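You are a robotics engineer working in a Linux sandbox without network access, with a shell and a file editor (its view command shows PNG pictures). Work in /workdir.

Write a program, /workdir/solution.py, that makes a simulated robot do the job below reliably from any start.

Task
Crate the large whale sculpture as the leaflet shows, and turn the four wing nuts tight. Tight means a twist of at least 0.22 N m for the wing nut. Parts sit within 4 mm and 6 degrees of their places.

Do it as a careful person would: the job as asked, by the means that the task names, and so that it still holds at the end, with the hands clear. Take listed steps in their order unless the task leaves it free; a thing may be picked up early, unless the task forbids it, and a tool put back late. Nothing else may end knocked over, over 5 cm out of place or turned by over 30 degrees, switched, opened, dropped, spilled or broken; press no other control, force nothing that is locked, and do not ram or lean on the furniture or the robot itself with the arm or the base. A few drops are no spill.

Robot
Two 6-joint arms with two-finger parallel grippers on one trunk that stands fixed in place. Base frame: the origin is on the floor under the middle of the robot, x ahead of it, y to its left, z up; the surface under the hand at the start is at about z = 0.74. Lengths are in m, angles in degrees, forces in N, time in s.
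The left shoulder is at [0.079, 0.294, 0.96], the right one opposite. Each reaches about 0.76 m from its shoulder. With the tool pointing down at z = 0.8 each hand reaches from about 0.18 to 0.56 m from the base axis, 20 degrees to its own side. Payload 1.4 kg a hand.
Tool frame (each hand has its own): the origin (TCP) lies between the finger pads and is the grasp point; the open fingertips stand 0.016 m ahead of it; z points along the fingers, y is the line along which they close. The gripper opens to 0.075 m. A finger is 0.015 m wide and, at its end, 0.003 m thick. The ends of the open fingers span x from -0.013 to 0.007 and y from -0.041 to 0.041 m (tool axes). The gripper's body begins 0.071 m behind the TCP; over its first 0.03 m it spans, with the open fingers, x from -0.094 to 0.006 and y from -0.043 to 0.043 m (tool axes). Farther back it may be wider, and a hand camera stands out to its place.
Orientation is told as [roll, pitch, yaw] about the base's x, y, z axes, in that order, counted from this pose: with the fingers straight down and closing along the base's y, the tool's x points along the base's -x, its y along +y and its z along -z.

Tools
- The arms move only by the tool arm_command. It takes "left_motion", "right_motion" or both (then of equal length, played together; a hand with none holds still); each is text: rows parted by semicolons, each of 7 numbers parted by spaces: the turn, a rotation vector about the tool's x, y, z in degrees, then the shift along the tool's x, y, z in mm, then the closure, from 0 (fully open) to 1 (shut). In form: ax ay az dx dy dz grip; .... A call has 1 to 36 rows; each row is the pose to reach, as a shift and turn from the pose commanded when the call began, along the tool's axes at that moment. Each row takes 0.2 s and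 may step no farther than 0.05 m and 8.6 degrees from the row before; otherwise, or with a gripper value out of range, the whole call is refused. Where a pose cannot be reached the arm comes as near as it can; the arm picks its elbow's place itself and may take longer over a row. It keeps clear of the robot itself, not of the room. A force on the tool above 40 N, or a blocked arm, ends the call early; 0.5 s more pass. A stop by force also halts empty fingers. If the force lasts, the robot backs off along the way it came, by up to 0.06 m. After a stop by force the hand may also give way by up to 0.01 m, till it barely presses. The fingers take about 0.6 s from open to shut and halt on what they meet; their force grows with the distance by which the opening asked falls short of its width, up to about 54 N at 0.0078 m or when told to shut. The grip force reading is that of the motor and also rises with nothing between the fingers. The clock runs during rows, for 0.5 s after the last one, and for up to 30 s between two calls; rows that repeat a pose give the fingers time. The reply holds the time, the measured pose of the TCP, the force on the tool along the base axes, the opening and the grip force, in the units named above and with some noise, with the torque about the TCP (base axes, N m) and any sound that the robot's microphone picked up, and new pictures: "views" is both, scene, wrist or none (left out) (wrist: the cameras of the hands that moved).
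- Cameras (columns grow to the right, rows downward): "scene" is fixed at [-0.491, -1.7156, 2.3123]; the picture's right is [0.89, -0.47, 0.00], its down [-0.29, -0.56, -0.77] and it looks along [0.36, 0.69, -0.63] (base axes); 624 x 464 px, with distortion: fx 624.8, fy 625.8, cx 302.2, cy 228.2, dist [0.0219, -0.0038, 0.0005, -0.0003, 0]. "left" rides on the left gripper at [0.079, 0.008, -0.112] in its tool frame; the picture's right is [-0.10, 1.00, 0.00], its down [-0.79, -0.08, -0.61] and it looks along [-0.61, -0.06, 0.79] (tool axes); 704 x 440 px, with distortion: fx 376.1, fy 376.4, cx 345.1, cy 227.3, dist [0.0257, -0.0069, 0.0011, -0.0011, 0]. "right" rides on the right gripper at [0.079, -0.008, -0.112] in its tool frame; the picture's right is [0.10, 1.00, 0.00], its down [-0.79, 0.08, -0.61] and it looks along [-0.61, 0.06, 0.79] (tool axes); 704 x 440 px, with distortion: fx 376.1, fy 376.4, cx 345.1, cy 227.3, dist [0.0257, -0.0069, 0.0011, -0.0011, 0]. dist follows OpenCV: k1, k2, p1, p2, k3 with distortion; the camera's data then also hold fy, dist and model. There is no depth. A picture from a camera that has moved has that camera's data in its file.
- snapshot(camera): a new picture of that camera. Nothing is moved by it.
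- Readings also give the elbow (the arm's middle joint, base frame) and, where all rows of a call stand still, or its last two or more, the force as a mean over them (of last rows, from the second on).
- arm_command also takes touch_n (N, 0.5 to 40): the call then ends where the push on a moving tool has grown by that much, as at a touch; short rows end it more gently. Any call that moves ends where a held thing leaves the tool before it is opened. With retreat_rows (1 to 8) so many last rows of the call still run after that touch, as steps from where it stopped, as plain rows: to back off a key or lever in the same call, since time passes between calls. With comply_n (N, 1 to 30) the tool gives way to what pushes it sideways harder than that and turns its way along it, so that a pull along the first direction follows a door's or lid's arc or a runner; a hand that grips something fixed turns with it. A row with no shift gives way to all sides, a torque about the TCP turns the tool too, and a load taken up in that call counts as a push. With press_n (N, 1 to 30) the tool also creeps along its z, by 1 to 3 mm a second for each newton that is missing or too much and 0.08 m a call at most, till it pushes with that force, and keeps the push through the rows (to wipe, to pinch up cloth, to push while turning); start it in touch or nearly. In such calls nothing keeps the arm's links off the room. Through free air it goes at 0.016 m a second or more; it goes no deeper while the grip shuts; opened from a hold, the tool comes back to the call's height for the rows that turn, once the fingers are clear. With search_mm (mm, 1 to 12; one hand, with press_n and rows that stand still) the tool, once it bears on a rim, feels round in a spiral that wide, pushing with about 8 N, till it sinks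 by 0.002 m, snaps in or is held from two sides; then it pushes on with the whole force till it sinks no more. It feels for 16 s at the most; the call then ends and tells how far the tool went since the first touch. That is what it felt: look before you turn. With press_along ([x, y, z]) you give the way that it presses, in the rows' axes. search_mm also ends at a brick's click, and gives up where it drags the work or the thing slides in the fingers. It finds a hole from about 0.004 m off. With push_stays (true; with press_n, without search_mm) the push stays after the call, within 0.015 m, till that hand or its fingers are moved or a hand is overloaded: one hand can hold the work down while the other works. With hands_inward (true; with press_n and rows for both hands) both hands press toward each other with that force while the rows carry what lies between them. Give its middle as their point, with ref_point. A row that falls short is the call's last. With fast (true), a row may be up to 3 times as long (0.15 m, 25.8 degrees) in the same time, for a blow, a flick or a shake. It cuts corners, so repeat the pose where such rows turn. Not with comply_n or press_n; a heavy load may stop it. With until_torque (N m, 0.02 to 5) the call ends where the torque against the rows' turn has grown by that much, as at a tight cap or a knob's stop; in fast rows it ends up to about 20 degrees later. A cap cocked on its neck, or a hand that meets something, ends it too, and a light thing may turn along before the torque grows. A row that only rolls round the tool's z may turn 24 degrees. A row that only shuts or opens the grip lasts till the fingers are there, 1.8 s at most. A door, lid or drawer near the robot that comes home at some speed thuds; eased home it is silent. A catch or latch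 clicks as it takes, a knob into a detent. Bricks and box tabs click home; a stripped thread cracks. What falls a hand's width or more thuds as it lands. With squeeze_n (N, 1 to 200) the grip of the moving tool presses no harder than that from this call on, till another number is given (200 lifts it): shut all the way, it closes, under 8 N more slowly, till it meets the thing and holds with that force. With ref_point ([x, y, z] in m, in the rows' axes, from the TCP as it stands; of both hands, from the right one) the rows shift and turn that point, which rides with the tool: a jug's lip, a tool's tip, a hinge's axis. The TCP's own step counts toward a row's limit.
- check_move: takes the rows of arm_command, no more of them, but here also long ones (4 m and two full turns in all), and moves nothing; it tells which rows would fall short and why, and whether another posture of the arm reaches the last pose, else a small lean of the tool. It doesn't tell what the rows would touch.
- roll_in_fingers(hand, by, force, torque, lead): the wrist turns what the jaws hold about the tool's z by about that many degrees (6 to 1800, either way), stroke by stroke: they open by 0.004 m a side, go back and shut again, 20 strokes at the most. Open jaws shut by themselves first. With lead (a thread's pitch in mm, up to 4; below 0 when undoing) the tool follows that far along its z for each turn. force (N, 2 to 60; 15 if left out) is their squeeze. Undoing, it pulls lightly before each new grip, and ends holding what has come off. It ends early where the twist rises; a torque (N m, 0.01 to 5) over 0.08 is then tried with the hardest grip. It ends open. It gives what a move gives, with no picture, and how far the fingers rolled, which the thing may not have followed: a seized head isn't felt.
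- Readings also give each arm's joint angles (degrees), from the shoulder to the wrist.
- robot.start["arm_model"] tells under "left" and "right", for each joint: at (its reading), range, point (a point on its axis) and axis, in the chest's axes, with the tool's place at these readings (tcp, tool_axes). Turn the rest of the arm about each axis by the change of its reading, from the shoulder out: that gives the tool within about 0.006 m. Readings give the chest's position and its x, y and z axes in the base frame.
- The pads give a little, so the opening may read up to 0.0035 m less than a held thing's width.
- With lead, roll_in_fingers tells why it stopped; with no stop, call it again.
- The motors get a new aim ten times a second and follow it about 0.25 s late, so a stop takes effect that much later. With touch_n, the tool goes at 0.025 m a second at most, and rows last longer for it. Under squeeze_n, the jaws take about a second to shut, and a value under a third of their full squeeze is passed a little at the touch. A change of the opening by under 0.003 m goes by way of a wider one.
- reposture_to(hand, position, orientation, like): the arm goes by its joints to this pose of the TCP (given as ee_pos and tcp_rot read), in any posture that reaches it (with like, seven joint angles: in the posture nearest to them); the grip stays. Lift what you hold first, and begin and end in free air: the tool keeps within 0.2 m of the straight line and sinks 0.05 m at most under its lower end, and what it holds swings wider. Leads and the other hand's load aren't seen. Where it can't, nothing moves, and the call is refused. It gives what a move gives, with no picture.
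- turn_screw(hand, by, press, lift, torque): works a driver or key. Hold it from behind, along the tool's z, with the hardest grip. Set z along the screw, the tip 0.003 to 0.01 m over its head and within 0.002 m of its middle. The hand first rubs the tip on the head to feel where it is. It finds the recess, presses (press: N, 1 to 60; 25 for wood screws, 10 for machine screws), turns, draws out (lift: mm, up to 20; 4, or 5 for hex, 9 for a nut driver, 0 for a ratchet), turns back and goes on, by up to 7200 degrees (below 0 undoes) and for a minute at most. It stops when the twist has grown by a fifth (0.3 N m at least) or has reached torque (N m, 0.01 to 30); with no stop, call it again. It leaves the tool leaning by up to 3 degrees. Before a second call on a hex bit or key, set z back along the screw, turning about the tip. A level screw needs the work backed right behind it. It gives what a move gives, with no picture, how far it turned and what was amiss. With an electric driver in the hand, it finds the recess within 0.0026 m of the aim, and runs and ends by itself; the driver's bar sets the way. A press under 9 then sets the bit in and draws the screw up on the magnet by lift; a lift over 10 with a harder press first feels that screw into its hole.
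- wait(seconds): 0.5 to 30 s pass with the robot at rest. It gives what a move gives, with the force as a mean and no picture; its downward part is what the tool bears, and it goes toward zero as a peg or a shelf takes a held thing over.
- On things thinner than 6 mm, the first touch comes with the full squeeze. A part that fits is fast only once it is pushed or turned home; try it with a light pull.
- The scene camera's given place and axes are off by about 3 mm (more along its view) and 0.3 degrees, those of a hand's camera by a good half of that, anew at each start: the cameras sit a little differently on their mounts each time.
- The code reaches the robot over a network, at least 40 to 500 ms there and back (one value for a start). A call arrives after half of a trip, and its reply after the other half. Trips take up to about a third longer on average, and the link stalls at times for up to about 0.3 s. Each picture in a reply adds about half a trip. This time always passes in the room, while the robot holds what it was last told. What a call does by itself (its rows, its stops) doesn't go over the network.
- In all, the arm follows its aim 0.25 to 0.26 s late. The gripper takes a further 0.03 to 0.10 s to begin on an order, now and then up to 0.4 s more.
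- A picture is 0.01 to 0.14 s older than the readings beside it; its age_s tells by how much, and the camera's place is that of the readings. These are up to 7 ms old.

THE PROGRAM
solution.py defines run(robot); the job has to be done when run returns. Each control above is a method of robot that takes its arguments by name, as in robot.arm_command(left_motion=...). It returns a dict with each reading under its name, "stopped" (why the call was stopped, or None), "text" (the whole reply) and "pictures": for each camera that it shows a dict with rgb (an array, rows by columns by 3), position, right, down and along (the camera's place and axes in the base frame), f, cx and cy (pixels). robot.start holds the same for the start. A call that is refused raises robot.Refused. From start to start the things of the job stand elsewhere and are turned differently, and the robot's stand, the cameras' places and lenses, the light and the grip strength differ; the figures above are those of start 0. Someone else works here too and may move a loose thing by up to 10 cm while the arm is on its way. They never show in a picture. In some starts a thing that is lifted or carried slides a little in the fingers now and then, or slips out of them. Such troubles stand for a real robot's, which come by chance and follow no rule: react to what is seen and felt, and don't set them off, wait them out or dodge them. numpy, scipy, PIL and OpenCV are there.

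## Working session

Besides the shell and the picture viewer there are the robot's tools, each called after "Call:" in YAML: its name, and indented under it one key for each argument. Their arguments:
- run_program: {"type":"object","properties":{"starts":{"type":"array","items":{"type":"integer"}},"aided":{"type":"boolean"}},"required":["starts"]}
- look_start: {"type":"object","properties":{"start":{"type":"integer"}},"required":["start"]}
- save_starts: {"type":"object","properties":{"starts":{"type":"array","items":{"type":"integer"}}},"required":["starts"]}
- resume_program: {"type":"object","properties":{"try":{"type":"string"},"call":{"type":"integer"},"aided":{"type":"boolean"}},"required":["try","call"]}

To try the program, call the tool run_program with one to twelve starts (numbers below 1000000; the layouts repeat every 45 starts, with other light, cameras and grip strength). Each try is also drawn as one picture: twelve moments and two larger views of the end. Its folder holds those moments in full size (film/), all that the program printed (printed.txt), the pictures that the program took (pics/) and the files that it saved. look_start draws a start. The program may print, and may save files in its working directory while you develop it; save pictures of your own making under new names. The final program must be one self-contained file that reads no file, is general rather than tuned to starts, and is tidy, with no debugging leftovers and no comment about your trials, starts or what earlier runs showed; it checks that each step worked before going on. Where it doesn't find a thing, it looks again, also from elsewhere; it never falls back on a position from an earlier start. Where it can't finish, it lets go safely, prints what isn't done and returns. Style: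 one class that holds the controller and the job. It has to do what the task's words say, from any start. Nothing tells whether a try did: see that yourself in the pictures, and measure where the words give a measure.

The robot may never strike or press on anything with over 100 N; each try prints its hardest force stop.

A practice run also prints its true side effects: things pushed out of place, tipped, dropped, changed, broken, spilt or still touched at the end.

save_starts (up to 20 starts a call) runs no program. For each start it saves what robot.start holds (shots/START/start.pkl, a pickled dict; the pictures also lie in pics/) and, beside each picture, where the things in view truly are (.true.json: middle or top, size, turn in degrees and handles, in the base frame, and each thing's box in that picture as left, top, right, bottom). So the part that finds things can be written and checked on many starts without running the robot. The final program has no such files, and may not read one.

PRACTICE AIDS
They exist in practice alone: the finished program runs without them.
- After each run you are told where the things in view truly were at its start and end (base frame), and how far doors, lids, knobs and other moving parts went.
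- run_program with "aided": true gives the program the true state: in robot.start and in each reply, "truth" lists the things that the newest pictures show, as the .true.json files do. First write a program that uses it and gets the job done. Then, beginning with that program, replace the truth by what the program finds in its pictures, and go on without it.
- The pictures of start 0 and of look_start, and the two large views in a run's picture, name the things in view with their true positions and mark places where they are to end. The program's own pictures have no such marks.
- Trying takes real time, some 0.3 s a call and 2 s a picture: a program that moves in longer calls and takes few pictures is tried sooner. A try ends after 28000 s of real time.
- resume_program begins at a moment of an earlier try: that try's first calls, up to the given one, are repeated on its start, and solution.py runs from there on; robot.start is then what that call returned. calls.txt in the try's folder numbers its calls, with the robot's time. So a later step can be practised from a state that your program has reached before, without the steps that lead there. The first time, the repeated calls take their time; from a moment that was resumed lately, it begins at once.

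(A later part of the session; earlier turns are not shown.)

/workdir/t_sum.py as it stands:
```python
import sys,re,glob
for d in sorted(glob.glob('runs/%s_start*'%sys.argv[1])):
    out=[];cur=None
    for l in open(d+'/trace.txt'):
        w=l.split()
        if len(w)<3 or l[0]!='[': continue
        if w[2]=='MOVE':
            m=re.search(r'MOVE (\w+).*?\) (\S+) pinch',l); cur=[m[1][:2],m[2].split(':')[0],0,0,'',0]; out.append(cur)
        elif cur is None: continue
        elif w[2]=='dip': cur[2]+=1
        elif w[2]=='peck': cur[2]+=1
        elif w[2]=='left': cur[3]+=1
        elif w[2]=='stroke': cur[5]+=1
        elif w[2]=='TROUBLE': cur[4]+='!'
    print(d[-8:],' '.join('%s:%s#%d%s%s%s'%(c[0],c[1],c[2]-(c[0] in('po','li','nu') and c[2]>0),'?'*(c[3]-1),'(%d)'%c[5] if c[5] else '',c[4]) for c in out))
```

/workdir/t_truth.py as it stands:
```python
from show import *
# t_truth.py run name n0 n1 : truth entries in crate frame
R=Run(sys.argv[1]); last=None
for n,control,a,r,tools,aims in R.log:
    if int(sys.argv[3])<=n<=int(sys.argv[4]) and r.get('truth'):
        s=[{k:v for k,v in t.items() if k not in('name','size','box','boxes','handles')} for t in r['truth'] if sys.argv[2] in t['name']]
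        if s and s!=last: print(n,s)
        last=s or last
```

Call:
run_program:
  starts: [126,127,128,129,130,131,132,133,134,160,165,170]
  aided: true

```text
start 126: the program ran to its end; ended at 918 s after 406 calls; force stops 0; side effects: none; picture: runs/041_start126/film.png
truly, at the start (base frame, m): foam cradle middle [0.652, 0.018, 0.758], turned 28.0 degrees; foam cradle middle [0.664, -0.131, 0.758], turned -17.0 degrees; large whale sculpture middle [0.65, 0.189, 0.761], turned 127.0 degrees; corner post middle [0.593, -0.339, 0.787], turned 107.0 degrees; corner post middle [0.304, -0.4, 0.787], turned 0.0 degrees; corner post middle [0.655, -0.348, 0.787], turned -41.0 degrees; corner post middle [0.578, -0.074, 0.787], turned 146.0 degrees; long slat middle [0.411, 0.135, 0.768], turned 0.0 degrees; long slat middle [0.412, 0.101, 0.768], turned 0.0 degrees; long slat middle [0.412, 0.067, 0.768], turned 0.0 degrees; long slat middle [0.412, 0.033, 0.768], turned 0.0 degrees; short slat middle [0.421, 0.322, 0.768], turned 35.0 degrees; short slat middle [0.44, 0.294, 0.768], turned 35.0 degrees; short slat middle [0.46, 0.266, 0.768], turned 35.0 degrees; short slat middle [0.479, 0.238, 0.768], turned 35.0 degrees; crate lid middle [0.487, -0.5, 0.756], turned -167.0 degrees
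truly, at the end (base frame, m): foam cradle middle [0.458, -0.139, 0.779], turned 0.0 degrees; foam cradle middle [0.459, -0.226, 0.779], turned 0.0 degrees; large whale sculpture middle [0.458, -0.161, 0.802], turned -89.0 degrees; corner post middle [0.521, -0.279, 0.808], turned 90.0 degrees; corner post middle [0.395, -0.279, 0.808], turned 0.0 degrees; corner post middle [0.395, -0.043, 0.808], turned -90.0 degrees; corner post middle [0.521, -0.044, 0.808], turned -180.0 degrees; long slat middle [0.522, -0.162, 0.788], turned 90.0 degrees; long slat middle [0.521, -0.162, 0.833], turned 90.0 degrees; long slat middle [0.395, -0.161, 0.833], turned 90.0 degrees; long slat middle [0.395, -0.162, 0.788], turned 90.0 degrees; short slat middle [0.458, -0.044, 0.833], turned -1.0 degrees; short slat middle [0.456, 0.271, 0.768], turned 45.0 degrees; short slat middle [0.458, -0.044, 0.788], turned 0.0 degrees; short slat middle [0.459, -0.28, 0.788], turned 0.0 degrees; crate lid middle [0.487, -0.5, 0.756], turned -167.0 degrees
upper slats: the short slat is not where it was
Giving up: no hand can bring a short slat to its place
Not done: upper slats, lid, wing nuts
[406 918] end cpu 156 wall 1450

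start 127: the program ran to its end; ended at 1188 s after 511 calls; force stops 0; side effects: none; picture: runs/041_start127/film.png
truly, at the start (base frame, m): foam cradle middle [0.597, -0.253, 0.758], turned 149.0 degrees; foam cradle middle [0.513, 0.06, 0.758], turned 178.0 degrees; large whale sculpture middle [0.579, 0.248, 0.761], turned 21.0 degrees; corner post middle [0.53, -0.205, 0.787], turned -43.0 degrees; corner post middle [0.286, -0.192, 0.787], turned 107.0 degrees; corner post middle [0.346, -0.29, 0.787], turned -164.0 degrees; corner post middle [0.638, -0.339, 0.787], turned -137.0 degrees; long slat middle [0.32, 0.188, 0.768], turned 1.0 degrees; long slat middle [0.321, 0.154, 0.768], turned 1.0 degrees; long slat middle [0.322, 0.12, 0.768], turned 1.0 degrees; long slat middle [0.322, 0.086, 0.768], turned 1.0 degrees; short slat middle [0.331, 0.391, 0.768], turned 31.0 degrees; short slat middle [0.348, 0.361, 0.768], turned 31.0 degrees; short slat middle [0.366, 0.332, 0.768], turned 31.0 degrees; short slat middle [0.383, 0.303, 0.768], turned 31.0 degrees; crate lid middle [0.407, -0.484, 0.756], turned 84.0 degrees
truly, at the end (base frame, m): foam cradle middle [0.409, -0.176, 0.779], turned -180.0 degrees; foam cradle middle [0.409, -0.09, 0.779], turned -180.0 degrees; large whale sculpture middle [0.409, -0.113, 0.801], turned -90.0 degrees; corner post middle [0.346, -0.23, 0.808], turned 0.0 degrees; corner post middle [0.472, 0.006, 0.808], turned 179.0 degrees; corner post middle [0.473, -0.23, 0.808], turned 91.0 degrees; corner post middle [0.346, 0.006, 0.808], turned -89.0 degrees; long slat middle [0.346, -0.113, 0.833], turned -90.0 degrees; long slat middle [0.472, -0.112, 0.833], turned 90.0 degrees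; long slat middle [0.346, -0.113, 0.788], turned 90.0 degrees; long slat middle [0.472, -0.112, 0.788], turned 90.0 degrees; short slat middle [0.337, 0.388, 0.768], turned 27.0 degrees; short slat middle [0.353, 0.359, 0.768], turned 27.0 degrees; short slat middle [0.408, -0.23, 0.788], turned -180.0 degrees; short slat middle [0.41, 0.006, 0.788], turned 0.0 degrees; crate lid middle [0.407, -0.484, 0.756], turned 84.0 degrees
lower slats: the left arm was stopped with the short slat
lower slats: the hand met something on its way to the short slat
lower slats: the hand met something on its way to the short slat
lower slats: the hand met something on its way to the short slat
lower slats: the short slat is not where it was
upper slats: something near the long slat has moved
upper slats: the fingers did not get hold of the short slat
upper slats: the short slat is not where it was
Giving up: no hand can bring a short slat to its place
Not done: upper slats, lid, wing nuts
[511 1188] end cpu 204 wall 1763

start 128: the program ran to its end; ended at 261 s after 109 calls; force stops 1, the hardest at 40 N; side effects: crate cradle is still touched; picture: runs/041_start128/film.png
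truly, at the start (base frame, m): foam cradle middle [0.581, -0.11, 0.758], turned 88.0 degrees; foam cradle middle [0.458, -0.367, 0.758], turned 37.0 degrees; large whale sculpture middle [0.646, 0.051, 0.761], turned 90.0 degrees; corner post middle [0.354, -0.386, 0.787], turned 94.0 degrees; corner post middle [0.664, -0.242, 0.787], turned -133.0 degrees; corner post middle [0.625, -0.347, 0.787], turned -92.0 degrees; corner post middle [0.625, -0.134, 0.787], turned 62.0 degrees; long slat middle [0.437, 0.116, 0.768], turned -2.0 degrees; long slat middle [0.436, 0.082, 0.768], turned -2.0 degrees; long slat middle [0.434, 0.048, 0.768], turned -2.0 degrees; long slat middle [0.433, 0.014, 0.768], turned -2.0 degrees; short slat middle [0.372, 0.328, 0.768], turned -14.0 degrees; short slat middle [0.364, 0.295, 0.768], turned -14.0 degrees; short slat middle [0.355, 0.263, 0.768], turned -14.0 degrees; short slat middle [0.347, 0.23, 0.768], turned -14.0 degrees; crate lid middle [0.472, -0.536, 0.756], turned -174.0 degrees
truly, at the end (base frame, m): foam cradle middle [0.246, -0.327, 1.036], turned 81.0 degrees; foam cradle middle [0.458, -0.14, 0.779], turned 0.0 degrees; large whale sculpture middle [0.646, 0.051, 0.761], turned 90.0 degrees; corner post middle [0.418, -0.468, 0.764], turned -166.0 degrees; corner post middle [0.664, -0.242, 0.787], turned -133.0 degrees; corner post middle [0.625, -0.347, 0.787], turned -92.0 degrees; corner post middle [0.625, -0.134, 0.787], turned 62.0 degrees; long slat middle [0.437, 0.116, 0.768], turned -2.0 degrees; long slat middle [0.436, 0.082, 0.768], turned -2.0 degrees; long slat middle [0.434, 0.048, 0.768], turned -2.0 degrees; long slat middle [0.433, 0.014, 0.768], turned -2.0 degrees; short slat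 middle [0.372, 0.328, 0.768], turned -14.0 degrees; short slat middle [0.364, 0.295, 0.768], turned -14.0 degrees; short slat middle [0.355, 0.263, 0.768], turned -14.0 degrees; short slat middle [0.347, 0.23, 0.768], turned -14.0 degrees; crate lid middle [0.472, -0.536, 0.756], turned -174.0 degrees
cradles: the cradle has slipped out of the fingers
cradles: the right arm was stopped on its way: stopped in row 8 (right hand): the force on the tool passed its limit at 40 N (the readings are from after the stop); the commanded pose is now the measured one
cradles: there is no room to put the cradle down
cradles: there is no room to put the cradle down
cradles: there is no room to put the cradle down
cradles: there is no room to put the cradle down
cradles: there is no room to put the cradle down
cradles: there is no room to put the cradle down
cradles: there is no room to put the cradle down
cradles: there is no room to put the cradle down
Giving up: the cradles could not be put right
Standing clear: there is no room to put the cradle down
Not done: cradles, whale, posts, lower slats, upper slats, lid, wing nuts
[109 261] end cpu 54 wall 437

start 129: the program ran to its end; ended at 1941 s after 810 calls; force stops 0; side effects: none; picture: runs/041_start129/film.png
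truly, at the start (base frame, m): foam cradle middle [0.579, -0.086, 0.758], turned 170.0 degrees; foam cradle middle [0.554, 0.067, 0.758], turned -154.0 degrees; large whale sculpture middle [0.602, 0.199, 0.761], turned -99.0 degrees; corner post middle [0.256, -0.261, 0.787], turned -175.0 degrees; corner post middle [0.276, -0.038, 0.787], turned 40.0 degrees; corner post middle [0.275, -0.408, 0.787], turned -75.0 degrees; corner post middle [0.616, -0.221, 0.787], turned -42.0 degrees; long slat middle [0.365, 0.169, 0.768], turned -3.0 degrees; long slat middle [0.363, 0.135, 0.768], turned -3.0 degrees; long slat middle [0.361, 0.101, 0.768], turned -3.0 degrees; long slat middle [0.358, 0.067, 0.768], turned -3.0 degrees; short slat middle [0.362, 0.352, 0.768], turned -6.0 degrees; short slat middle [0.358, 0.318, 0.768], turned -6.0 degrees; short slat middle [0.355, 0.284, 0.768], turned -6.0 degrees; short slat middle [0.351, 0.25, 0.768], turned -6.0 degrees; crate lid middle [0.47, -0.529, 0.756], turned -44.0 degrees
truly, at the end (base frame, m): foam cradle middle [0.408, -0.177, 0.779], turned 180.0 degrees; foam cradle middle [0.409, -0.094, 0.78], turned 180.0 degrees; large whale sculpture middle [0.409, -0.114, 0.802], turned -91.0 degrees; corner post middle [0.473, 0.004, 0.808], turned 180.0 degrees; corner post middle [0.345, -0.231, 0.808], turned -1.0 degrees; corner post middle [0.347, 0.006, 0.808], turned -90.0 degrees; corner post middle [0.471, -0.231, 0.808], turned 89.0 degrees; long slat middle [0.472, -0.113, 0.833], turned 89.0 degrees; long slat middle [0.345, -0.112, 0.788], turned -90.0 degrees; long slat middle [0.472, -0.114, 0.788], turned 90.0 degrees; long slat middle [0.346, -0.112, 0.833], turned -90.0 degrees; short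 slat middle [0.408, -0.23, 0.833], turned 180.0 degrees; short slat middle [0.409, 0.005, 0.833], turned -1.0 degrees; short slat middle [0.408, -0.23, 0.788], turned 180.0 degrees; short slat middle [0.409, 0.005, 0.788], turned -1.0 degrees; crate lid middle [0.409, -0.112, 0.872], turned -91.0 degrees
wing nuts: the nut has slipped out of the fingers
The whale is crated and the four wing nuts are tight.
[810 1941] end cpu 216 wall 3202

start 130: the program ran to its end; ended at 2008 s after 813 calls; force stops 0; side effects: none; picture: runs/041_start130/film.png
truly, at the start (base frame, m): foam cradle middle [0.627, -0.061, 0.758], turned 98.0 degrees; foam cradle middle [0.596, -0.311, 0.758], turned 58.0 degrees; large whale sculpture middle [0.66, 0.169, 0.761], turned 166.0 degrees; corner post middle [0.344, -0.3, 0.787], turned -84.0 degrees; corner post middle [0.298, -0.238, 0.787], turned -40.0 degrees; corner post middle [0.67, -0.314, 0.787], turned -152.0 degrees; corner post middle [0.459, -0.348, 0.787], turned 141.0 degrees; long slat middle [0.382, 0.141, 0.768], turned 0.0 degrees; long slat middle [0.382, 0.107, 0.768], turned 0.0 degrees; long slat middle [0.382, 0.073, 0.768], turned 0.0 degrees; long slat middle [0.382, 0.039, 0.768], turned 0.0 degrees; short slat middle [0.372, 0.303, 0.768], turned -10.0 degrees; short slat middle [0.367, 0.27, 0.768], turned -10.0 degrees; short slat middle [0.361, 0.236, 0.768], turned -10.0 degrees; short slat middle [0.355, 0.203, 0.768], turned -10.0 degrees; crate lid middle [0.47, -0.56, 0.756], turned -146.0 degrees
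truly, at the end (base frame, m): foam cradle middle [0.458, -0.139, 0.779], turned 180.0 degrees; foam cradle middle [0.458, -0.226, 0.779], turned 0.0 degrees; large whale sculpture middle [0.458, -0.162, 0.801], turned -90.0 degrees; corner post middle [0.395, -0.28, 0.808], turned 0.0 degrees; corner post middle [0.522, -0.045, 0.808], turned 180.0 degrees; corner post middle [0.396, -0.044, 0.808], turned -90.0 degrees; corner post middle [0.521, -0.28, 0.808], turned 89.0 degrees; long slat middle [0.395, -0.161, 0.833], turned 90.0 degrees; long slat middle [0.521, -0.163, 0.833], turned 90.0 degrees; long slat middle [0.395, -0.162, 0.788], turned -90.0 degrees; long slat middle [0.521, -0.163, 0.788], turned -90.0 degrees; short slat middle [0.457, -0.28, 0.833], turned 180.0 degrees; short slat middle [0.459, -0.044, 0.833], turned 0.0 degrees; short slat middle [0.457, -0.28, 0.788], turned 180.0 degrees; short slat middle [0.46, -0.044, 0.788], turned -1.0 degrees; crate lid middle [0.459, -0.161, 0.872], turned -90.0 degrees
The whale is crated and the four wing nuts are tight.
[813 2007] end cpu 186 wall 3149

start 131: the program ran to its end; ended at 2057 s after 824 calls; force stops 0; side effects: none; picture: runs/041_start131/film.png
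truly, at the start (base frame, m): foam cradle middle [0.545, -0.045, 0.758], turned 160.0 degrees; foam cradle middle [0.548, -0.215, 0.758], turned 62.0 degrees; large whale sculpture middle [0.565, 0.279, 0.761], turned -99.0 degrees; corner post middle [0.224, 0.012, 0.787], turned -19.0 degrees; corner post middle [0.298, -0.367, 0.787], turned -160.0 degrees; corner post middle [0.579, -0.106, 0.787], turned 69.0 degrees; corner post middle [0.481, -0.209, 0.787], turned 36.0 degrees; long slat middle [0.344, 0.223, 0.768], turned -3.0 degrees; long slat middle [0.342, 0.189, 0.768], turned -3.0 degrees; long slat middle [0.34, 0.155, 0.768], turned -3.0 degrees; long slat middle [0.338, 0.121, 0.768], turned -3.0 degrees; short slat middle [0.329, 0.441, 0.768], turned -25.0 degrees; short slat middle [0.314, 0.41, 0.768], turned -25.0 degrees; short slat middle [0.3, 0.38, 0.768], turned -25.0 degrees; short slat middle [0.285, 0.349, 0.768], turned -25.0 degrees; crate lid middle [0.512, -0.47, 0.756], turned 166.0 degrees
truly, at the end (base frame, m): foam cradle middle [0.358, -0.126, 0.779], turned 180.0 degrees; foam cradle middle [0.359, -0.039, 0.779], turned 0.0 degrees; large whale sculpture middle [0.359, -0.062, 0.802], turned -91.0 degrees; corner post middle [0.296, 0.056, 0.808], turned -90.0 degrees; corner post middle [0.295, -0.18, 0.808], turned 0.0 degrees; corner post middle [0.422, 0.056, 0.808], turned 179.0 degrees; corner post middle [0.421, -0.18, 0.808], turned 90.0 degrees; long slat middle [0.422, -0.061, 0.788], turned -90.0 degrees; long slat middle [0.422, -0.061, 0.833], turned -90.0 degrees; long slat middle [0.296, -0.061, 0.833], turned 90.0 degrees; short slat middle [0.358, 0.056, 0.833], turned 0.0 degrees; short slat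 middle [0.359, 0.056, 0.788], turned 0.0 degrees; short slat middle [0.359, -0.18, 0.788], turned 0.0 degrees; short slat middle [0.358, -0.179, 0.833], turned -180.0 degrees; crate lid middle [0.359, -0.062, 0.872], turned 90.0 degrees; wing nut middle [0.422, 0.056, 0.875], turned -13.0 degrees
lower slats: the long slat does not go into its place
The whale is crated and the four wing nuts are tight.
[824 2057] end cpu 279 wall 3244

start 132: the program ran to its end; ended at 1678 s after 772 calls; force stops 0; side effects: none; picture: runs/041_start132/film.png
truly, at the start (base frame, m): foam cradle middle [0.525, 0.138, 0.758], turned -106.0 degrees; foam cradle middle [0.593, 0.092, 0.758], turned 37.0 degrees; large whale sculpture middle [0.588, 0.321, 0.761], turned 20.0 degrees; corner post middle [0.615, -0.303, 0.787], turned 179.0 degrees; corner post middle [0.309, -0.246, 0.787], turned 150.0 degrees; corner post middle [0.489, -0.231, 0.787], turned 92.0 degrees; corner post middle [0.481, -0.337, 0.787], turned -175.0 degrees; long slat middle [0.329, 0.231, 0.768], turned -5.0 degrees; long slat middle [0.326, 0.197, 0.768], turned -5.0 degrees; long slat middle [0.323, 0.163, 0.768], turned -5.0 degrees; long slat middle [0.32, 0.129, 0.768], turned -5.0 degrees; short slat middle [0.397, 0.425, 0.768], turned -20.0 degrees; short slat middle [0.385, 0.393, 0.768], turned -20.0 degrees; short slat middle [0.373, 0.361, 0.768], turned -20.0 degrees; short slat middle [0.362, 0.329, 0.768], turned -20.0 degrees; crate lid middle [0.391, -0.478, 0.756], turned -7.0 degrees
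truly, at the end (base frame, m): foam cradle middle [0.409, -0.04, 0.779], turned 0.0 degrees; large whale sculpture middle [0.409, -0.062, 0.802], turned -91.0 degrees; corner post middle [0.347, 0.057, 0.808], turned -90.0 degrees; corner post middle [0.472, -0.18, 0.808], turned 88.0 degrees; corner post middle [0.346, -0.179, 0.808], turned 1.0 degrees; long slat middle [0.472, -0.062, 0.833], turned -90.0 degrees; long slat middle [0.346, -0.061, 0.833], turned -90.0 degrees; long slat middle [0.346, -0.061, 0.788], turned -90.0 degrees; long slat middle [0.472, -0.062, 0.788], turned 90.0 degrees; short slat middle [0.409, -0.18, 0.788], turned 0.0 degrees; short slat middle [0.408, -0.179, 0.833], turned 0.0 degrees; short slat middle [0.41, 0.056, 0.788], turned -1.0 degrees; crate lid middle [0.411, -0.061, 0.872], turned 90.0 degrees; wing nut middle [0.472, -0.18, 0.875], turned 78.0 degrees; wing nut middle [0.346, -0.18, 0.875], turned 112.0 degrees; wing nut middle [0.473, 0.056, 0.875], turned 26.0 degrees
The whale is crated and the four wing nuts are tight.
[772 1678] end cpu 183 wall 2958

start 133: the program ran to its end; ended at 1813 s after 856 calls; force stops 0; side effects: none; picture: runs/041_start133/film.png
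truly, at the start (base frame, m): foam cradle middle [0.67, 0.115, 0.758], turned -145.0 degrees; foam cradle middle [0.689, -0.016, 0.758], turned -37.0 degrees; large whale sculpture middle [0.662, 0.375, 0.761], turned -146.0 degrees; corner post middle [0.619, -0.299, 0.787], turned -146.0 degrees; corner post middle [0.44, -0.244, 0.787], turned -28.0 degrees; corner post middle [0.371, -0.16, 0.787], turned 101.0 degrees; corner post middle [0.655, -0.22, 0.787], turned 105.0 degrees; long slat middle [0.467, 0.217, 0.768], turned 0.0 degrees; long slat middle [0.467, 0.183, 0.768], turned 0.0 degrees; long slat middle [0.467, 0.149, 0.768], turned 0.0 degrees; long slat middle [0.467, 0.115, 0.768], turned 0.0 degrees; short slat middle [0.424, 0.421, 0.768], turned -29.0 degrees; short slat middle [0.408, 0.391, 0.768], turned -29.0 degrees; short slat middle [0.391, 0.362, 0.768], turned -29.0 degrees; short slat middle [0.375, 0.332, 0.768], turned -29.0 degrees; crate lid middle [0.572, -0.529, 0.756], turned 178.0 degrees
truly, at the end (base frame, m): foam cradle middle [0.508, -0.039, 0.779], turned 180.0 degrees; foam cradle middle [0.508, -0.126, 0.779], turned 0.0 degrees; large whale sculpture middle [0.508, -0.062, 0.801], turned -90.0 degrees; corner post middle [0.445, 0.056, 0.808], turned -90.0 degrees; corner post middle [0.445, -0.18, 0.808], turned 0.0 degrees; corner post middle [0.571, 0.056, 0.808], turned 180.0 degrees; corner post middle [0.572, -0.18, 0.808], turned 90.0 degrees; long slat middle [0.445, -0.062, 0.788], turned -90.0 degrees; long slat middle [0.445, -0.062, 0.833], turned -90.0 degrees; long slat middle [0.571, -0.062, 0.788], turned 90.0 degrees; long slat middle [0.571, -0.061, 0.833], turned 90.0 degrees; short slat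 middle [0.507, -0.18, 0.833], turned 180.0 degrees; short slat middle [0.508, 0.056, 0.833], turned 0.0 degrees; short slat middle [0.508, -0.18, 0.788], turned -180.0 degrees; short slat middle [0.508, 0.056, 0.788], turned 0.0 degrees; crate lid middle [0.51, -0.063, 0.872], turned -90.0 degrees
wing nuts: the nut is not where it was
The whale is crated and the four wing nuts are tight.
[856 1813] end cpu 230 wall 3159

start 134: the program ran to its end; ended at 444 s after 140 calls; force stops 0; side effects: none; picture: runs/041_start134/film.png
truly, at the start (base frame, m): foam cradle middle [0.698, 0.005, 0.758], turned -142.0 degrees; foam cradle middle [0.709, 0.099, 0.758], turned -91.0 degrees; large whale sculpture middle [0.638, 0.337, 0.761], turned 123.0 degrees; corner post middle [0.657, -0.099, 0.787], turned 131.0 degrees; corner post middle [0.31, -0.187, 0.787], turned -126.0 degrees; corner post middle [0.572, -0.257, 0.787], turned -80.0 degrees; corner post middle [0.728, -0.116, 0.787], turned -6.0 degrees; long slat middle [0.411, 0.247, 0.768], turned 0.0 degrees; long slat middle [0.411, 0.213, 0.768], turned 0.0 degrees; long slat middle [0.411, 0.179, 0.768], turned 0.0 degrees; long slat middle [0.412, 0.145, 0.768], turned 0.0 degrees; short slat middle [0.459, 0.413, 0.768], turned 0.0 degrees; short slat middle [0.459, 0.379, 0.768], turned 0.0 degrees; short slat middle [0.459, 0.345, 0.768], turned 0.0 degrees; short slat middle [0.459, 0.311, 0.768], turned 0.0 degrees; crate lid middle [0.515, -0.486, 0.756], turned 11.0 degrees
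truly, at the end (base frame, m): foam cradle middle [0.376, 0.011, 0.759], turned -91.0 degrees; foam cradle middle [0.508, -0.126, 0.779], turned -180.0 degrees; large whale sculpture middle [0.638, 0.337, 0.761], turned 123.0 degrees; corner post middle [0.657, -0.099, 0.787], turned 131.0 degrees; corner post middle [0.31, -0.187, 0.787], turned -126.0 degrees; corner post middle [0.572, -0.257, 0.787], turned -80.0 degrees; corner post middle [0.728, -0.116, 0.787], turned -6.0 degrees; long slat middle [0.411, 0.247, 0.768], turned 0.0 degrees; long slat middle [0.411, 0.213, 0.768], turned 0.0 degrees; long slat middle [0.411, 0.179, 0.768], turned 0.0 degrees; long slat middle [0.412, 0.145, 0.768], turned 0.0 degrees; short slat middle [0.459, 0.413, 0.768], turned 0.0 degrees; short slat middle [0.459, 0.379, 0.768], turned 0.0 degrees; short slat middle [0.459, 0.345, 0.768], turned 0.0 degrees; short slat middle [0.459, 0.311, 0.768], turned 0.0 degrees; crate lid middle [0.515, -0.486, 0.756], turned 11.0 degrees
cradles: the cradle has slipped out of the fingers
Giving up: a cradle cannot be found
Not done: cradles, whale, posts, lower slats, upper slats, lid, wing nuts
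[140 444] end cpu 240 wall 812

start 160: the program ran to its end; ended at 2261 s after 1153 calls; force stops 0; side effects: none; picture: runs/041_start160/film.png
truly, at the start (base frame, m): foam cradle middle [0.712, -0.355, 0.758], turned -158.0 degrees; foam cradle middle [0.705, -0.105, 0.758], turned 108.0 degrees; large whale sculpture middle [0.679, 0.228, 0.761], turned -142.0 degrees; corner post middle [0.336, -0.464, 0.787], turned 42.0 degrees; corner post middle [0.438, -0.339, 0.787], turned -122.0 degrees; corner post middle [0.639, -0.059, 0.787], turned 84.0 degrees; corner post middle [0.712, -0.279, 0.787], turned -82.0 degrees; long slat middle [0.444, 0.138, 0.768], turned 0.0 degrees; long slat middle [0.444, 0.104, 0.768], turned 0.0 degrees; long slat middle [0.444, 0.07, 0.768], turned 0.0 degrees; long slat middle [0.444, 0.036, 0.768], turned 0.0 degrees; short slat middle [0.419, 0.317, 0.768], turned -2.0 degrees; short slat middle [0.418, 0.283, 0.768], turned -2.0 degrees; short slat middle [0.416, 0.249, 0.768], turned -2.0 degrees; short slat middle [0.415, 0.215, 0.768], turned -2.0 degrees; crate lid middle [0.612, -0.547, 0.756], turned 42.0 degrees
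truly, at the end (base frame, m): foam cradle middle [0.509, -0.14, 0.779], turned 180.0 degrees; foam cradle middle [0.508, -0.227, 0.779], turned 0.0 degrees; large whale sculpture middle [0.509, -0.162, 0.802], turned -91.0 degrees; corner post middle [0.571, -0.281, 0.808], turned 89.0 degrees; corner post middle [0.573, -0.045, 0.808], turned 179.0 degrees; corner post middle [0.445, -0.28, 0.808], turned 0.0 degrees; corner post middle [0.447, -0.044, 0.808], turned -91.0 degrees; long slat middle [0.572, -0.162, 0.833], turned 89.0 degrees; long slat middle [0.446, -0.162, 0.833], turned 89.0 degrees; long slat middle [0.572, -0.163, 0.788], turned 89.0 degrees; long slat middle [0.446, -0.162, 0.788], turned -91.0 degrees; short slat middle [0.507, -0.281, 0.833], turned 179.0 degrees; short slat middle [0.511, -0.044, 0.833], turned -1.0 degrees; short slat middle [0.507, -0.281, 0.788], turned 180.0 degrees; short slat middle [0.511, -0.044, 0.788], turned 0.0 degrees; crate lid middle [0.51, -0.164, 0.872], turned 90.0 degrees
cradles: the cradle sits askew in the fingers
whale: the whale sits askew in the fingers
wing nuts: a nut is not yet down and tight
The whale is crated and the four wing nuts are tight.
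[1153 2261] end cpu 233 wall 3704

start 165: the program ran to its end; ended at 1711 s after 848 calls; force stops 0; side effects: none; picture: runs/041_start165/film.png
truly, at the start (base frame, m): foam cradle middle [0.692, 0.12, 0.758], turned 140.0 degrees; foam cradle middle [0.681, 0.032, 0.758], turned -75.0 degrees; large whale sculpture middle [0.695, 0.271, 0.761], turned -9.0 degrees; corner post middle [0.636, -0.107, 0.787], turned 108.0 degrees; corner post middle [0.577, -0.281, 0.787], turned 102.0 degrees; corner post middle [0.436, -0.27, 0.787], turned 121.0 degrees; corner post middle [0.683, -0.244, 0.787], turned 21.0 degrees; long slat middle [0.451, 0.231, 0.768], turned -8.0 degrees; long slat middle [0.446, 0.198, 0.768], turned -8.0 degrees; long slat middle [0.441, 0.164, 0.768], turned -8.0 degrees; long slat middle [0.437, 0.13, 0.768], turned -8.0 degrees; short slat middle [0.421, 0.427, 0.768], turned -7.0 degrees; short slat middle [0.416, 0.394, 0.768], turned -7.0 degrees; short slat middle [0.412, 0.36, 0.768], turned -7.0 degrees; short slat middle [0.407, 0.326, 0.768], turned -7.0 degrees; crate lid middle [0.654, -0.477, 0.756], turned -140.0 degrees
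truly, at the end (base frame, m): foam cradle middle [0.508, -0.039, 0.779], turned 180.0 degrees; foam cradle middle [0.508, -0.126, 0.779], turned 0.0 degrees; large whale sculpture middle [0.508, -0.061, 0.802], turned -90.0 degrees; corner post middle [0.571, -0.18, 0.808], turned 90.0 degrees; corner post middle [0.571, 0.056, 0.808], turned -180.0 degrees; corner post middle [0.445, 0.056, 0.808], turned -89.0 degrees; corner post middle [0.445, -0.179, 0.808], turned 0.0 degrees; long slat middle [0.571, -0.061, 0.833], turned -90.0 degrees; long slat middle [0.445, -0.061, 0.833], turned -90.0 degrees; long slat middle [0.445, -0.061, 0.788], turned -90.0 degrees; long slat middle [0.571, -0.061, 0.788], turned 90.0 degrees; short slat middle [0.507, -0.179, 0.788], turned 180.0 degrees; short slat middle [0.507, -0.179, 0.833], turned 0.0 degrees; short slat middle [0.509, 0.056, 0.788], turned 0.0 degrees; short slat middle [0.507, 0.056, 0.833], turned 0.0 degrees; crate lid middle [0.507, -0.063, 0.872], turned -90.0 degrees
wing nuts: the nut has slipped out of the fingers
The whale is crated and the four wing nuts are tight.
[848 1710] end cpu 197 wall 3018

start 170: the program ran to its end; ended at 605 s after 182 calls; force stops 0; side effects: none; picture: runs/041_start170/film.png
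truly, at the start (base frame, m): foam cradle middle [0.641, -0.117, 0.758], turned 119.0 degrees; foam cradle middle [0.686, -0.219, 0.758], turned 172.0 degrees; large whale sculpture middle [0.654, 0.168, 0.761], turned 136.0 degrees; corner post middle [0.646, -0.309, 0.787], turned -80.0 degrees; corner post middle [0.34, -0.443, 0.787], turned 128.0 degrees; corner post middle [0.681, -0.378, 0.787], turned 31.0 degrees; corner post middle [0.507, -0.371, 0.787], turned -52.0 degrees; long slat middle [0.426, 0.143, 0.768], turned -2.0 degrees; long slat middle [0.425, 0.109, 0.768], turned -2.0 degrees; long slat middle [0.424, 0.075, 0.768], turned -2.0 degrees; long slat middle [0.423, 0.041, 0.768], turned -2.0 degrees; short slat middle [0.457, 0.331, 0.768], turned 0.0 degrees; short slat middle [0.457, 0.297, 0.768], turned 0.0 degrees; short slat middle [0.457, 0.263, 0.768], turned 0.0 degrees; short slat middle [0.457, 0.229, 0.768], turned 0.0 degrees; crate lid middle [0.541, -0.619, 0.756], turned 1.0 degrees
truly, at the end (base frame, m): foam cradle middle [0.508, -0.142, 0.779], turned -179.0 degrees; foam cradle middle [0.508, -0.228, 0.779], turned -180.0 degrees; large whale sculpture middle [0.396, -0.278, 0.773], turned -168.0 degrees; corner post middle [0.646, -0.309, 0.787], turned -80.0 degrees; corner post middle [0.34, -0.443, 0.787], turned 128.0 degrees; corner post middle [0.681, -0.378, 0.787], turned 31.0 degrees; corner post middle [0.507, -0.371, 0.787], turned -52.0 degrees; long slat middle [0.426, 0.143, 0.768], turned -2.0 degrees; long slat middle [0.425, 0.109, 0.768], turned -2.0 degrees; long slat middle [0.424, 0.075, 0.768], turned -2.0 degrees; long slat middle [0.423, 0.041, 0.768], turned -2.0 degrees; short slat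 middle [0.457, 0.297, 0.768], turned 0.0 degrees; short slat middle [0.457, 0.263, 0.768], turned 0.0 degrees; short slat middle [0.457, 0.229, 0.768], turned 0.0 degrees; crate lid middle [0.541, -0.619, 0.756], turned 1.0 degrees; wing nut middle [0.365, -0.202, 0.749], turned 102.0 degrees
Giving up: a whale cannot be found
Not done: whale, posts, lower slats, upper slats, lid, wing nuts
[182 605] end cpu 205 wall 898
```

```bash
cd /workdir && python t_sum.py 041 | cut -c1-600; for r in 126 127 128 134 170; do echo "== $r"; grep -E "TROUBLE|STOPPED|SHORT|SOUND" runs/041_start$r/trace.txt | cut -c1-220 | head -14; done
```

```text
start126 cr:r44s15/42#1 cr:l48s24/48#1 wh:l36*#0 wh:r42/42#0 po:r24/24#1 po:r54s12/54#1 po:r18/18#2 po:r60/60#1 lo:r42/42v56#1 lo:r12/12#1 sh:l25/24#1 sh:r54/54v56#1 lo:r42/42#2 lo:r18/18#1 sh:l24/24#1 sh:r54/54v31#0!!
start127 cr:l18/18#1 cr:r18/18#2 wh:l30/30#0?? wh:r11/6#0 po:r18/18#1 po:l30/30#1 po:r42/42#1 po:r6/6#1 lo:r12/12#1 lo:r12/12#1 sh:l24/24#1! sh:l24/24#0! sh:l24/24#0! sh:l24/24#0! sh:l6/6#0! sh:l6/6#1 sh:l18><77,56/30#2 lo:r18/18#1 lo:l18/18#0! lo:r12/12#1 sh:l5R><63,27/12#0! sh:l8R><51,54/6#0!!
start128 cr:r0/0#1 cr:r36R*#0 cr:r12/12#0! cr:r13s15R*#0!!!!!!!!!
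start129 cr:r18/18#1 cr:l30/30#6? wh:l26/26#0 po:l42/42#1 po:r42/42#1 po:r18/18#1 po:r6/6#1 lo:r12/12#1 lo:l18/18#1 sh:l24/24#2 sh:l12><92,50/30#1 lo:r30/30#1 lo:l36/36#1 sh:l12/12#1 sh:l18><86,39/42#1 li:r0/0#1 nu:r0/0#2 nu:r24/24#1 nu:r0/0#0! nu:l42/42#1 nu:l12s30/12#19
start130 cr:r24/24#1 cr:l55s15/54#1 wh:l36*#0 wh:l38/38#0 po:r12/12#1 po:r30/30#1 po:r42/42#1 po:r36/36#1 lo:r0/0#1 lo:r6/6#1 sh:l24/24#1 sh:l12><92,50/30#2 lo:r18/18#1 lo:r24/24#1 sh:l30/30#1 sh:l18><74,47/42#2 li:r6/6#1 nu:r6/6#2 nu:r18/18#1 nu:r0/0#1 nu:l18s15/18#5
start131 cr:r12/12#1 cr:r24/24#1 wh:l6/6#0 po:r42/42#1 po:r36/36#1 po:r18/18#1 po:l0/0#1 lo:l12/12#1 lo:l12/12#6! lo:l12/12#1 sh:l30/30#1 sh:l48/48v38#1? lo:l36/36#1 lo:r18/18#1 sh:l6/6#1 sh:l30/30v31#1 nu:r15s25R*#0 li:r0/0#1 nu:r6/6#1 nu:l12/12#1 nu:r0/0#1 nu:r30s15R*#0 nu:r0/0#1
start132 cr:l0/0#1 cr:l30/30#1 wh:l18/18#0 po:r36/36#1 po:r42/42#2 po:r18/18#1 po:r42/42#1 lo:r12/12#1 lo:l6/6#6 sh:l24/24#1 sh:l54/54v56#1 lo:l6/6#4 lo:l30/30v31L#1 sh:l6/6#1 sh:l54/54#2 li:r6/6#1 nu:r18/18#2 nu:l0/0#1 nu:r24/24#1 nu:r24s15R*#0 nu:l0/0#3
start133 cr:l39s15/36#2 cr:r49s28R*#0 cr:r12/12#2 wh:l54*#0 wh:r36/36#0 po:r30/30#1 po:l42/42#1 po:r42/42#1 po:r42/42#1 lo:r48/48v38#1 lo:l18/18#1 sh:l24/24#1 sh:l12><92,50/30#2 lo:r54/54#1 lo:l30/30#1 sh:l18/18#1 sh:l18><86,39/42#1 li:r36/36#1 nu:r24/24#0! nu:r18/18#1 nu:l30/30#1 nu:r0/0#1 nu:l0/0#6
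start134 cr:l54R*#0 cr:r12/12#3 cr:l49s28R*#0!!
start160 cr:r54/54#1 po:r60s12*#0 cr:r65s39R*#0! cr:r18/18#1 wh:l42R*#0! wh:l24*#0 wh:l55/55#0 po:r24/24#3 po:r42/42#1 po:r36/36#1 po:r54s12/54#1 lo:r12/12#1 lo:r48/48v78L#1 sh:l36/36v19#2 sh:l12><92,50/30#1 lo:r30/30#2 lo:r48/48v34L#1 sh:l36/36#2 sh:l12><92,39/42#3 li:r42/42#1 nu:r24/24#2 nu:r0/0#4 nu:l18/18#1 nu:l42s15/42#1!
start165 cr:l39s15/36#1 cr:l55s15/54#1 wh:l42/42#0 po:r72/72#1 po:r42/42#1 po:r42/42#1 po:r36/36#1 lo:l18/18#1 lo:r54/54v56#1 sh:l30/30#1 sh:l12><92,50/30#1 lo:l30/30#1 lo:l60/60v16#2 sh:l18/18#2 sh:l60/60v34L#1 li:r42/42#1 nu:r24/24#1 nu:r48/48#1 nu:r6/6#2 nu:l6/6#0! nu:r42/42#1
start170 cr:r36/36#1 cr:r25s28/12#1 wh:l54s12*#0!
== 126
[400 894] TROUBLE RuntimeError('the short slat is not where it was') carry
[405 909] TROUBLE LookupError('no hand can bring a short slat to its place') advance
== 127
[301 683] SHORT ['left hand out of reach, approached as far as the arm can: row 18 (row 18: the arm would meet the other arm; short by 0.006 m and 1.0 degrees)']
[301 683] TROUBLE RuntimeError('the left arm was stopped with the short slat') dip
[319 714] TROUBLE RuntimeError('the hand met something on its way to the short slat') carry
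[334 747] TROUBLE RuntimeError('the hand met something on its way to the short slat') carry
[348 774] TROUBLE RuntimeError('the hand met something on its way to the short slat') carry
[357 795] TROUBLE RuntimeError('the short slat is not where it was') carry
[457 1026] TROUBLE RuntimeError('something near the long slat has moved') carry
[495 1128] TROUBLE RuntimeError('the fingers did not get hold of the short slat') carry
[505 1166] TROUBLE RuntimeError('the short slat is not where it was') carry
[510 1175] TROUBLE LookupError('no hand can bring a short slat to its place') advance
== 128
[73 188] STOPPED arm_command stopped in row 11 (right hand): the held thing left the tool; the commanded pose is now the measured one
[73 188] TROUBLE RuntimeError('the cradle has slipped out of the fingers') send
[90 227] STOPPED arm_command stopped in row 8 (right hand): the force on the tool passed its limit at 40 N (the readings are from after the stop); the commanded pose is now the measured one
[90 227] TROUBLE RuntimeError('the right arm was stopped on its way: stopped in row 8 (right hand): the force on the tool passed its limit at 40 N (the readings are from after the stop); the commanded pose is now the mea
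[92 230] TROUBLE RuntimeError('there is no room to put the cradle down') free_hands
[94 233] TROUBLE RuntimeError('there is no room to put the cradle down') free_hands
[96 237] TROUBLE RuntimeError('there is no room to put the cradle down') free_hands
[98 240] TROUBLE RuntimeError('there is no room to put the cradle down') free_hands
[100 243] TROUBLE RuntimeError('there is no room to put the cradle down') free_hands
[102 246] TROUBLE RuntimeError('there is no room to put the cradle down') free_hands
[104 250] TROUBLE RuntimeError('there is no room to put the cradle down') free_hands
[106 253] TROUBLE RuntimeError('there is no room to put the cradle down') free_hands
== 134
[91 222] STOPPED arm_command stopped in row 36 (left hand): the held thing left the tool; the commanded pose is now the measured one
[91 222] TROUBLE RuntimeError('the cradle has slipped out of the fingers') send
[139 409] TROUBLE LookupError('a cradle cannot be found') advance
== 170
[129 426] STOPPED arm_command stopped in row 8 (left hand): the arm was blocked; the commanded pose is now the measured one
[134 434] STOPPED arm_command stopped in row 4 (left hand): the held thing left the tool; the commanded pose is now the measured one
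[181 578] TROUBLE LookupError('a whale cannot be found') advance
```

```bash
cd /workdir && sed -n '/^\[38[0-9] /,$p' runs/041_start126/trace.txt | cut -c1-170 | tail -60
```

```text
[381 846] settle 0.56 in 1
[382 847] grip w 7.2
[384 849]   track left short slat ok share 0.98 seen 46 sur 3 [ 1.47  0.11  1.25  0.01 -0.96  0.05]
[388 862]   track right base ok share 0.63 seen 29 sur 0 [ 0.17 -0.12  0.17  0.01 -0.01 -0.03]
[388 862]   track right post ok share 0.72 seen 87 sur 2 [-0.84 -1.32  0.43 -0.1   0.05 -0.04]
[388 862]   track right post ok share 0.72 seen 112 sur 4 [-0.69  0.26  0.36  0.07  0.74  0.95]
[389 864]   track left base ok share 0.96 seen 64 sur 0 [-0.27  0.2  -0.25  0.04  0.04  0.03]
[389 864]   track left post ok share 1.00 seen 12 sur 2 [-0.04  0.19 -0.02 -0.13  0.15 -0.6 ]
[389 864]   track left post ok share 0.85 seen 75 sur 0 [-0.03 -0.03  0.12  0.25 -0.19  0.  ]
[389 864]   track right short slat ok share 0.87 seen 73 sur 2 [-1.97 -0.16  0.22 -0.08  2.06 -0.12]
[389 864]   track left short slat ok share 0.91 seen 46 sur 4 [ 0.02  0.06 -0.87  0.13 -0.64 -0.  ]
[390 870] felt [ -2.    0.6 -17.2] [ -2.1   0.6 -18.9] F [-1.  3. -1.] w 7.2
[391 871]   track right base ok share 0.65 seen 29 sur 8 [ 0.78 -0.73 -0.14 -0.04 -0.03 -0.08]
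[391 871]   track right post ok share 0.73 seen 81 sur 3 [ 0.2  -0.33 -0.63 -0.04  0.11  0.11]
[391 871]   track right post ok share 0.66 seen 98 sur 1 [ 0.08 -0.23  0.2  -0.02  0.13 -0.09]
[392 872]   track left base ok share 0.91 seen 69 sur 6 [-0.08  0.65  0.3   0.19 -0.05  0.1 ]
[392 872]   track left post ok share 0.76 seen 49 sur 1 [-0.01  0.19 -0.28 -0.05 -0.06  0.38]
[392 872]   track left post ok share 0.98 seen 37 sur 0 [-0.03 -0.04 -0.01 -0.08 -0.01 -0.03]
[392 872]   track right short slat ok share 0.85 seen 79 sur 2 [ 0.3   0.53  0.59  0.17 -0.46  0.17]
[392 872]   track left short slat ok share 0.84 seen 30 sur 1 [ 0.04  0.16 -0.2   0.06 -0.04 -0.01]
[392 872] dip (1, 1) [ -1.8   0.5 -17.1] [ -1.9   0.5 -17.9] F [-2.  3. -1.] w 7.2
[393 876] bottom [-0.   0.9  0.8] [ 0.4 -0.1 -0.2] F [-2.  2. -0.] w 7.2
[396 879]   track right base ok share 0.76 seen 31 sur 3 [ 0.29 -0.57 -0.13 -0.03  0.01 -0.07]
[396 879]   track right post ok share 0.67 seen 81 sur 5 [ 0.33 -0.4   0.6   0.56  0.38 -0.72]
[396 879]   track right post ok share 0.75 seen 89 sur 2 [-0.01 -0.07 -0.42 -0.18  0.62  0.1 ]
[397 880]   track left base ok share 0.70 seen 74 sur 4 [-0.36  1.   -1.15  0.22  0.05 -0.13]
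[397 880]   track left post ok share 0.77 seen 70 sur 10 [-0.24  1.75  0.89 -0.4   0.35  0.26]
[397 880]   track left post ok share 0.85 seen 71 sur 3 [-0.07  0.63  0.13 -0.02 -0.66  0.15]
[397 880] search ['0.83/128', '0.83/128'] F [-1.  1. -0.] w 0.1
[397 880]   search short slat True [-1.44  0.57  0.12  0.28  0.17  0.06]
[397 880] left [-0.1 -0.   0.5] [ 0.1  0.4 57.3] F [ 2. -1.  0.] w 15.8
[397 880] MOVE short slat (-17.5 456.2 -20.2|-0.0 -0.3 34.4) r54/54v31:6.3 pinch [-28.   0.  30.] to (0.0 -118.0 44.0|0.0 0.0 0.0)
[400 894]   track right short slat NO share 0.44 seen 24 sur 2 [0. 0. 0. 0. 0. 0.]
[400 894] TROUBLE RuntimeError('the short slat is not where it was') carry
[403 904]   track left base ok share 0.89 seen 170 sur 1 [ 0.55  0.62 -1.09  0.08 -0.05 -0.02]
[405 909] detect short slat 0.9s
[405 909] detect short slat 1.2s
[405 909] detect short slat 0.8s
[405 909] detect short slat 1.7s 
      (-10.5 440.9 -11.4|88.4 -1.8 45.1) share 0.80 merit 37 lead 37
[405 909] TROUBLE LookupError('no hand can bring a short slat to its place') advance
[406 918] end cpu 156 wall 1450
```

```bash
cd /workdir && python show.py 041_start126 378-405 4 0.55; python t_truth.py 041_start126 "short slat" 370 406 2>&1 | cut -c1-200 | tail -30
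```

```text
370 [{'centre': [0.422, 0.32, 0.768], 'yaw': 34.0, 'tilt': 0, 'foot_top_z': [0.746, 0.79]}, {'centre': [0.442, 0.292, 0.768], 'yaw': 34.0, 'tilt': 0, 'foot_top_z': [0.746, 0.79]}, {'centre': [0.457, -
382 [{'centre': [0.423, 0.32, 0.768], 'yaw': 34.0, 'tilt': 0, 'foot_top_z': [0.746, 0.791]}, {'centre': [0.442, 0.292, 0.768], 'yaw': 34.0, 'tilt': 0, 'foot_top_z': [0.746, 0.79]}, {'centre': [0.457, 
383 [{'centre': [0.421, 0.32, 0.787], 'yaw': 34.0, 'tilt': 0, 'foot_top_z': [0.765, 0.809]}, {'centre': [0.441, 0.292, 0.768], 'yaw': 34.0, 'tilt': 0, 'foot_top_z': [0.746, 0.79]}, {'centre': [0.457, 
385 [{'centre': [0.421, 0.321, 0.787], 'yaw': 34.0, 'tilt': 0, 'foot_top_z': [0.765, 0.81]}, {'centre': [0.441, 0.292, 0.768], 'yaw': 34.0, 'tilt': 0, 'foot_top_z': [0.746, 0.79]}, {'centre': [0.457, 
386 [{'centre': [0.458, -0.04, 0.894], 'yaw': -1.0, 'tilt': 13, 'foot_top_z': [0.866, 0.922]}, {'centre': [0.441, 0.292, 0.768], 'yaw': 34.0, 'tilt': 0, 'foot_top_z': [0.746, 0.79]}, {'centre': [0.457
388 [{'centre': [0.458, -0.041, 0.894], 'yaw': -1.0, 'tilt': 13, 'foot_top_z': [0.866, 0.922]}, {'centre': [0.441, 0.292, 0.768], 'yaw': 34.0, 'tilt': 0, 'foot_top_z': [0.746, 0.79]}, {'centre': [0.45
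390 [{'centre': [0.457, -0.043, 0.86], 'yaw': 0.0, 'tilt': 1, 'foot_top_z': [0.838, 0.883]}, {'centre': [0.441, 0.292, 0.768], 'yaw': 34.0, 'tilt': 0, 'foot_top_z': [0.746, 0.79]}, {'centre': [0.458, 
391 [{'centre': [0.457, -0.043, 0.861], 'yaw': 0.0, 'tilt': 0, 'foot_top_z': [0.838, 0.883]}, {'centre': [0.441, 0.292, 0.768], 'yaw': 34.0, 'tilt': 0, 'foot_top_z': [0.746, 0.79]}, {'centre': [0.458,
393 [{'centre': [0.458, -0.044, 0.833], 'yaw': -1.0, 'tilt': 0, 'foot_top_z': [0.81, 0.855]}, {'centre': [0.441, 0.292, 0.768], 'yaw': 34.0, 'tilt': 0, 'foot_top_z': [0.746, 0.79]}, {'centre': [0.458,
399 [{'centre': [0.458, -0.044, 0.833], 'yaw': -1.0, 'tilt': 0, 'foot_top_z': [0.81, 0.855]}, {'centre': [0.442, 0.292, 0.768], 'yaw': 34.0, 'tilt': 4, 'foot_top_z': [0.746, 0.791]}, {'centre': [0.458
401 [{'centre': [0.458, -0.044, 0.833], 'yaw': -1.0, 'tilt': 0, 'foot_top_z': [0.81, 0.855]}, {'centre': [0.456, 0.271, 0.768], 'yaw': 45.0, 'tilt': 8, 'foot_top_z': [0.746, 0.791]}, {'centre': [0.458
405 [{'centre': [0.458, -0.044, 0.833], 'yaw': -1.0, 'tilt': 0, 'foot_top_z': [0.81, 0.855]}, {'centre': [0.456, 0.271, 0.768], 'yaw': 45.0, 'tilt': 8, 'foot_top_z': [0.746, 0.791]}, {'centre': [0.459
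```

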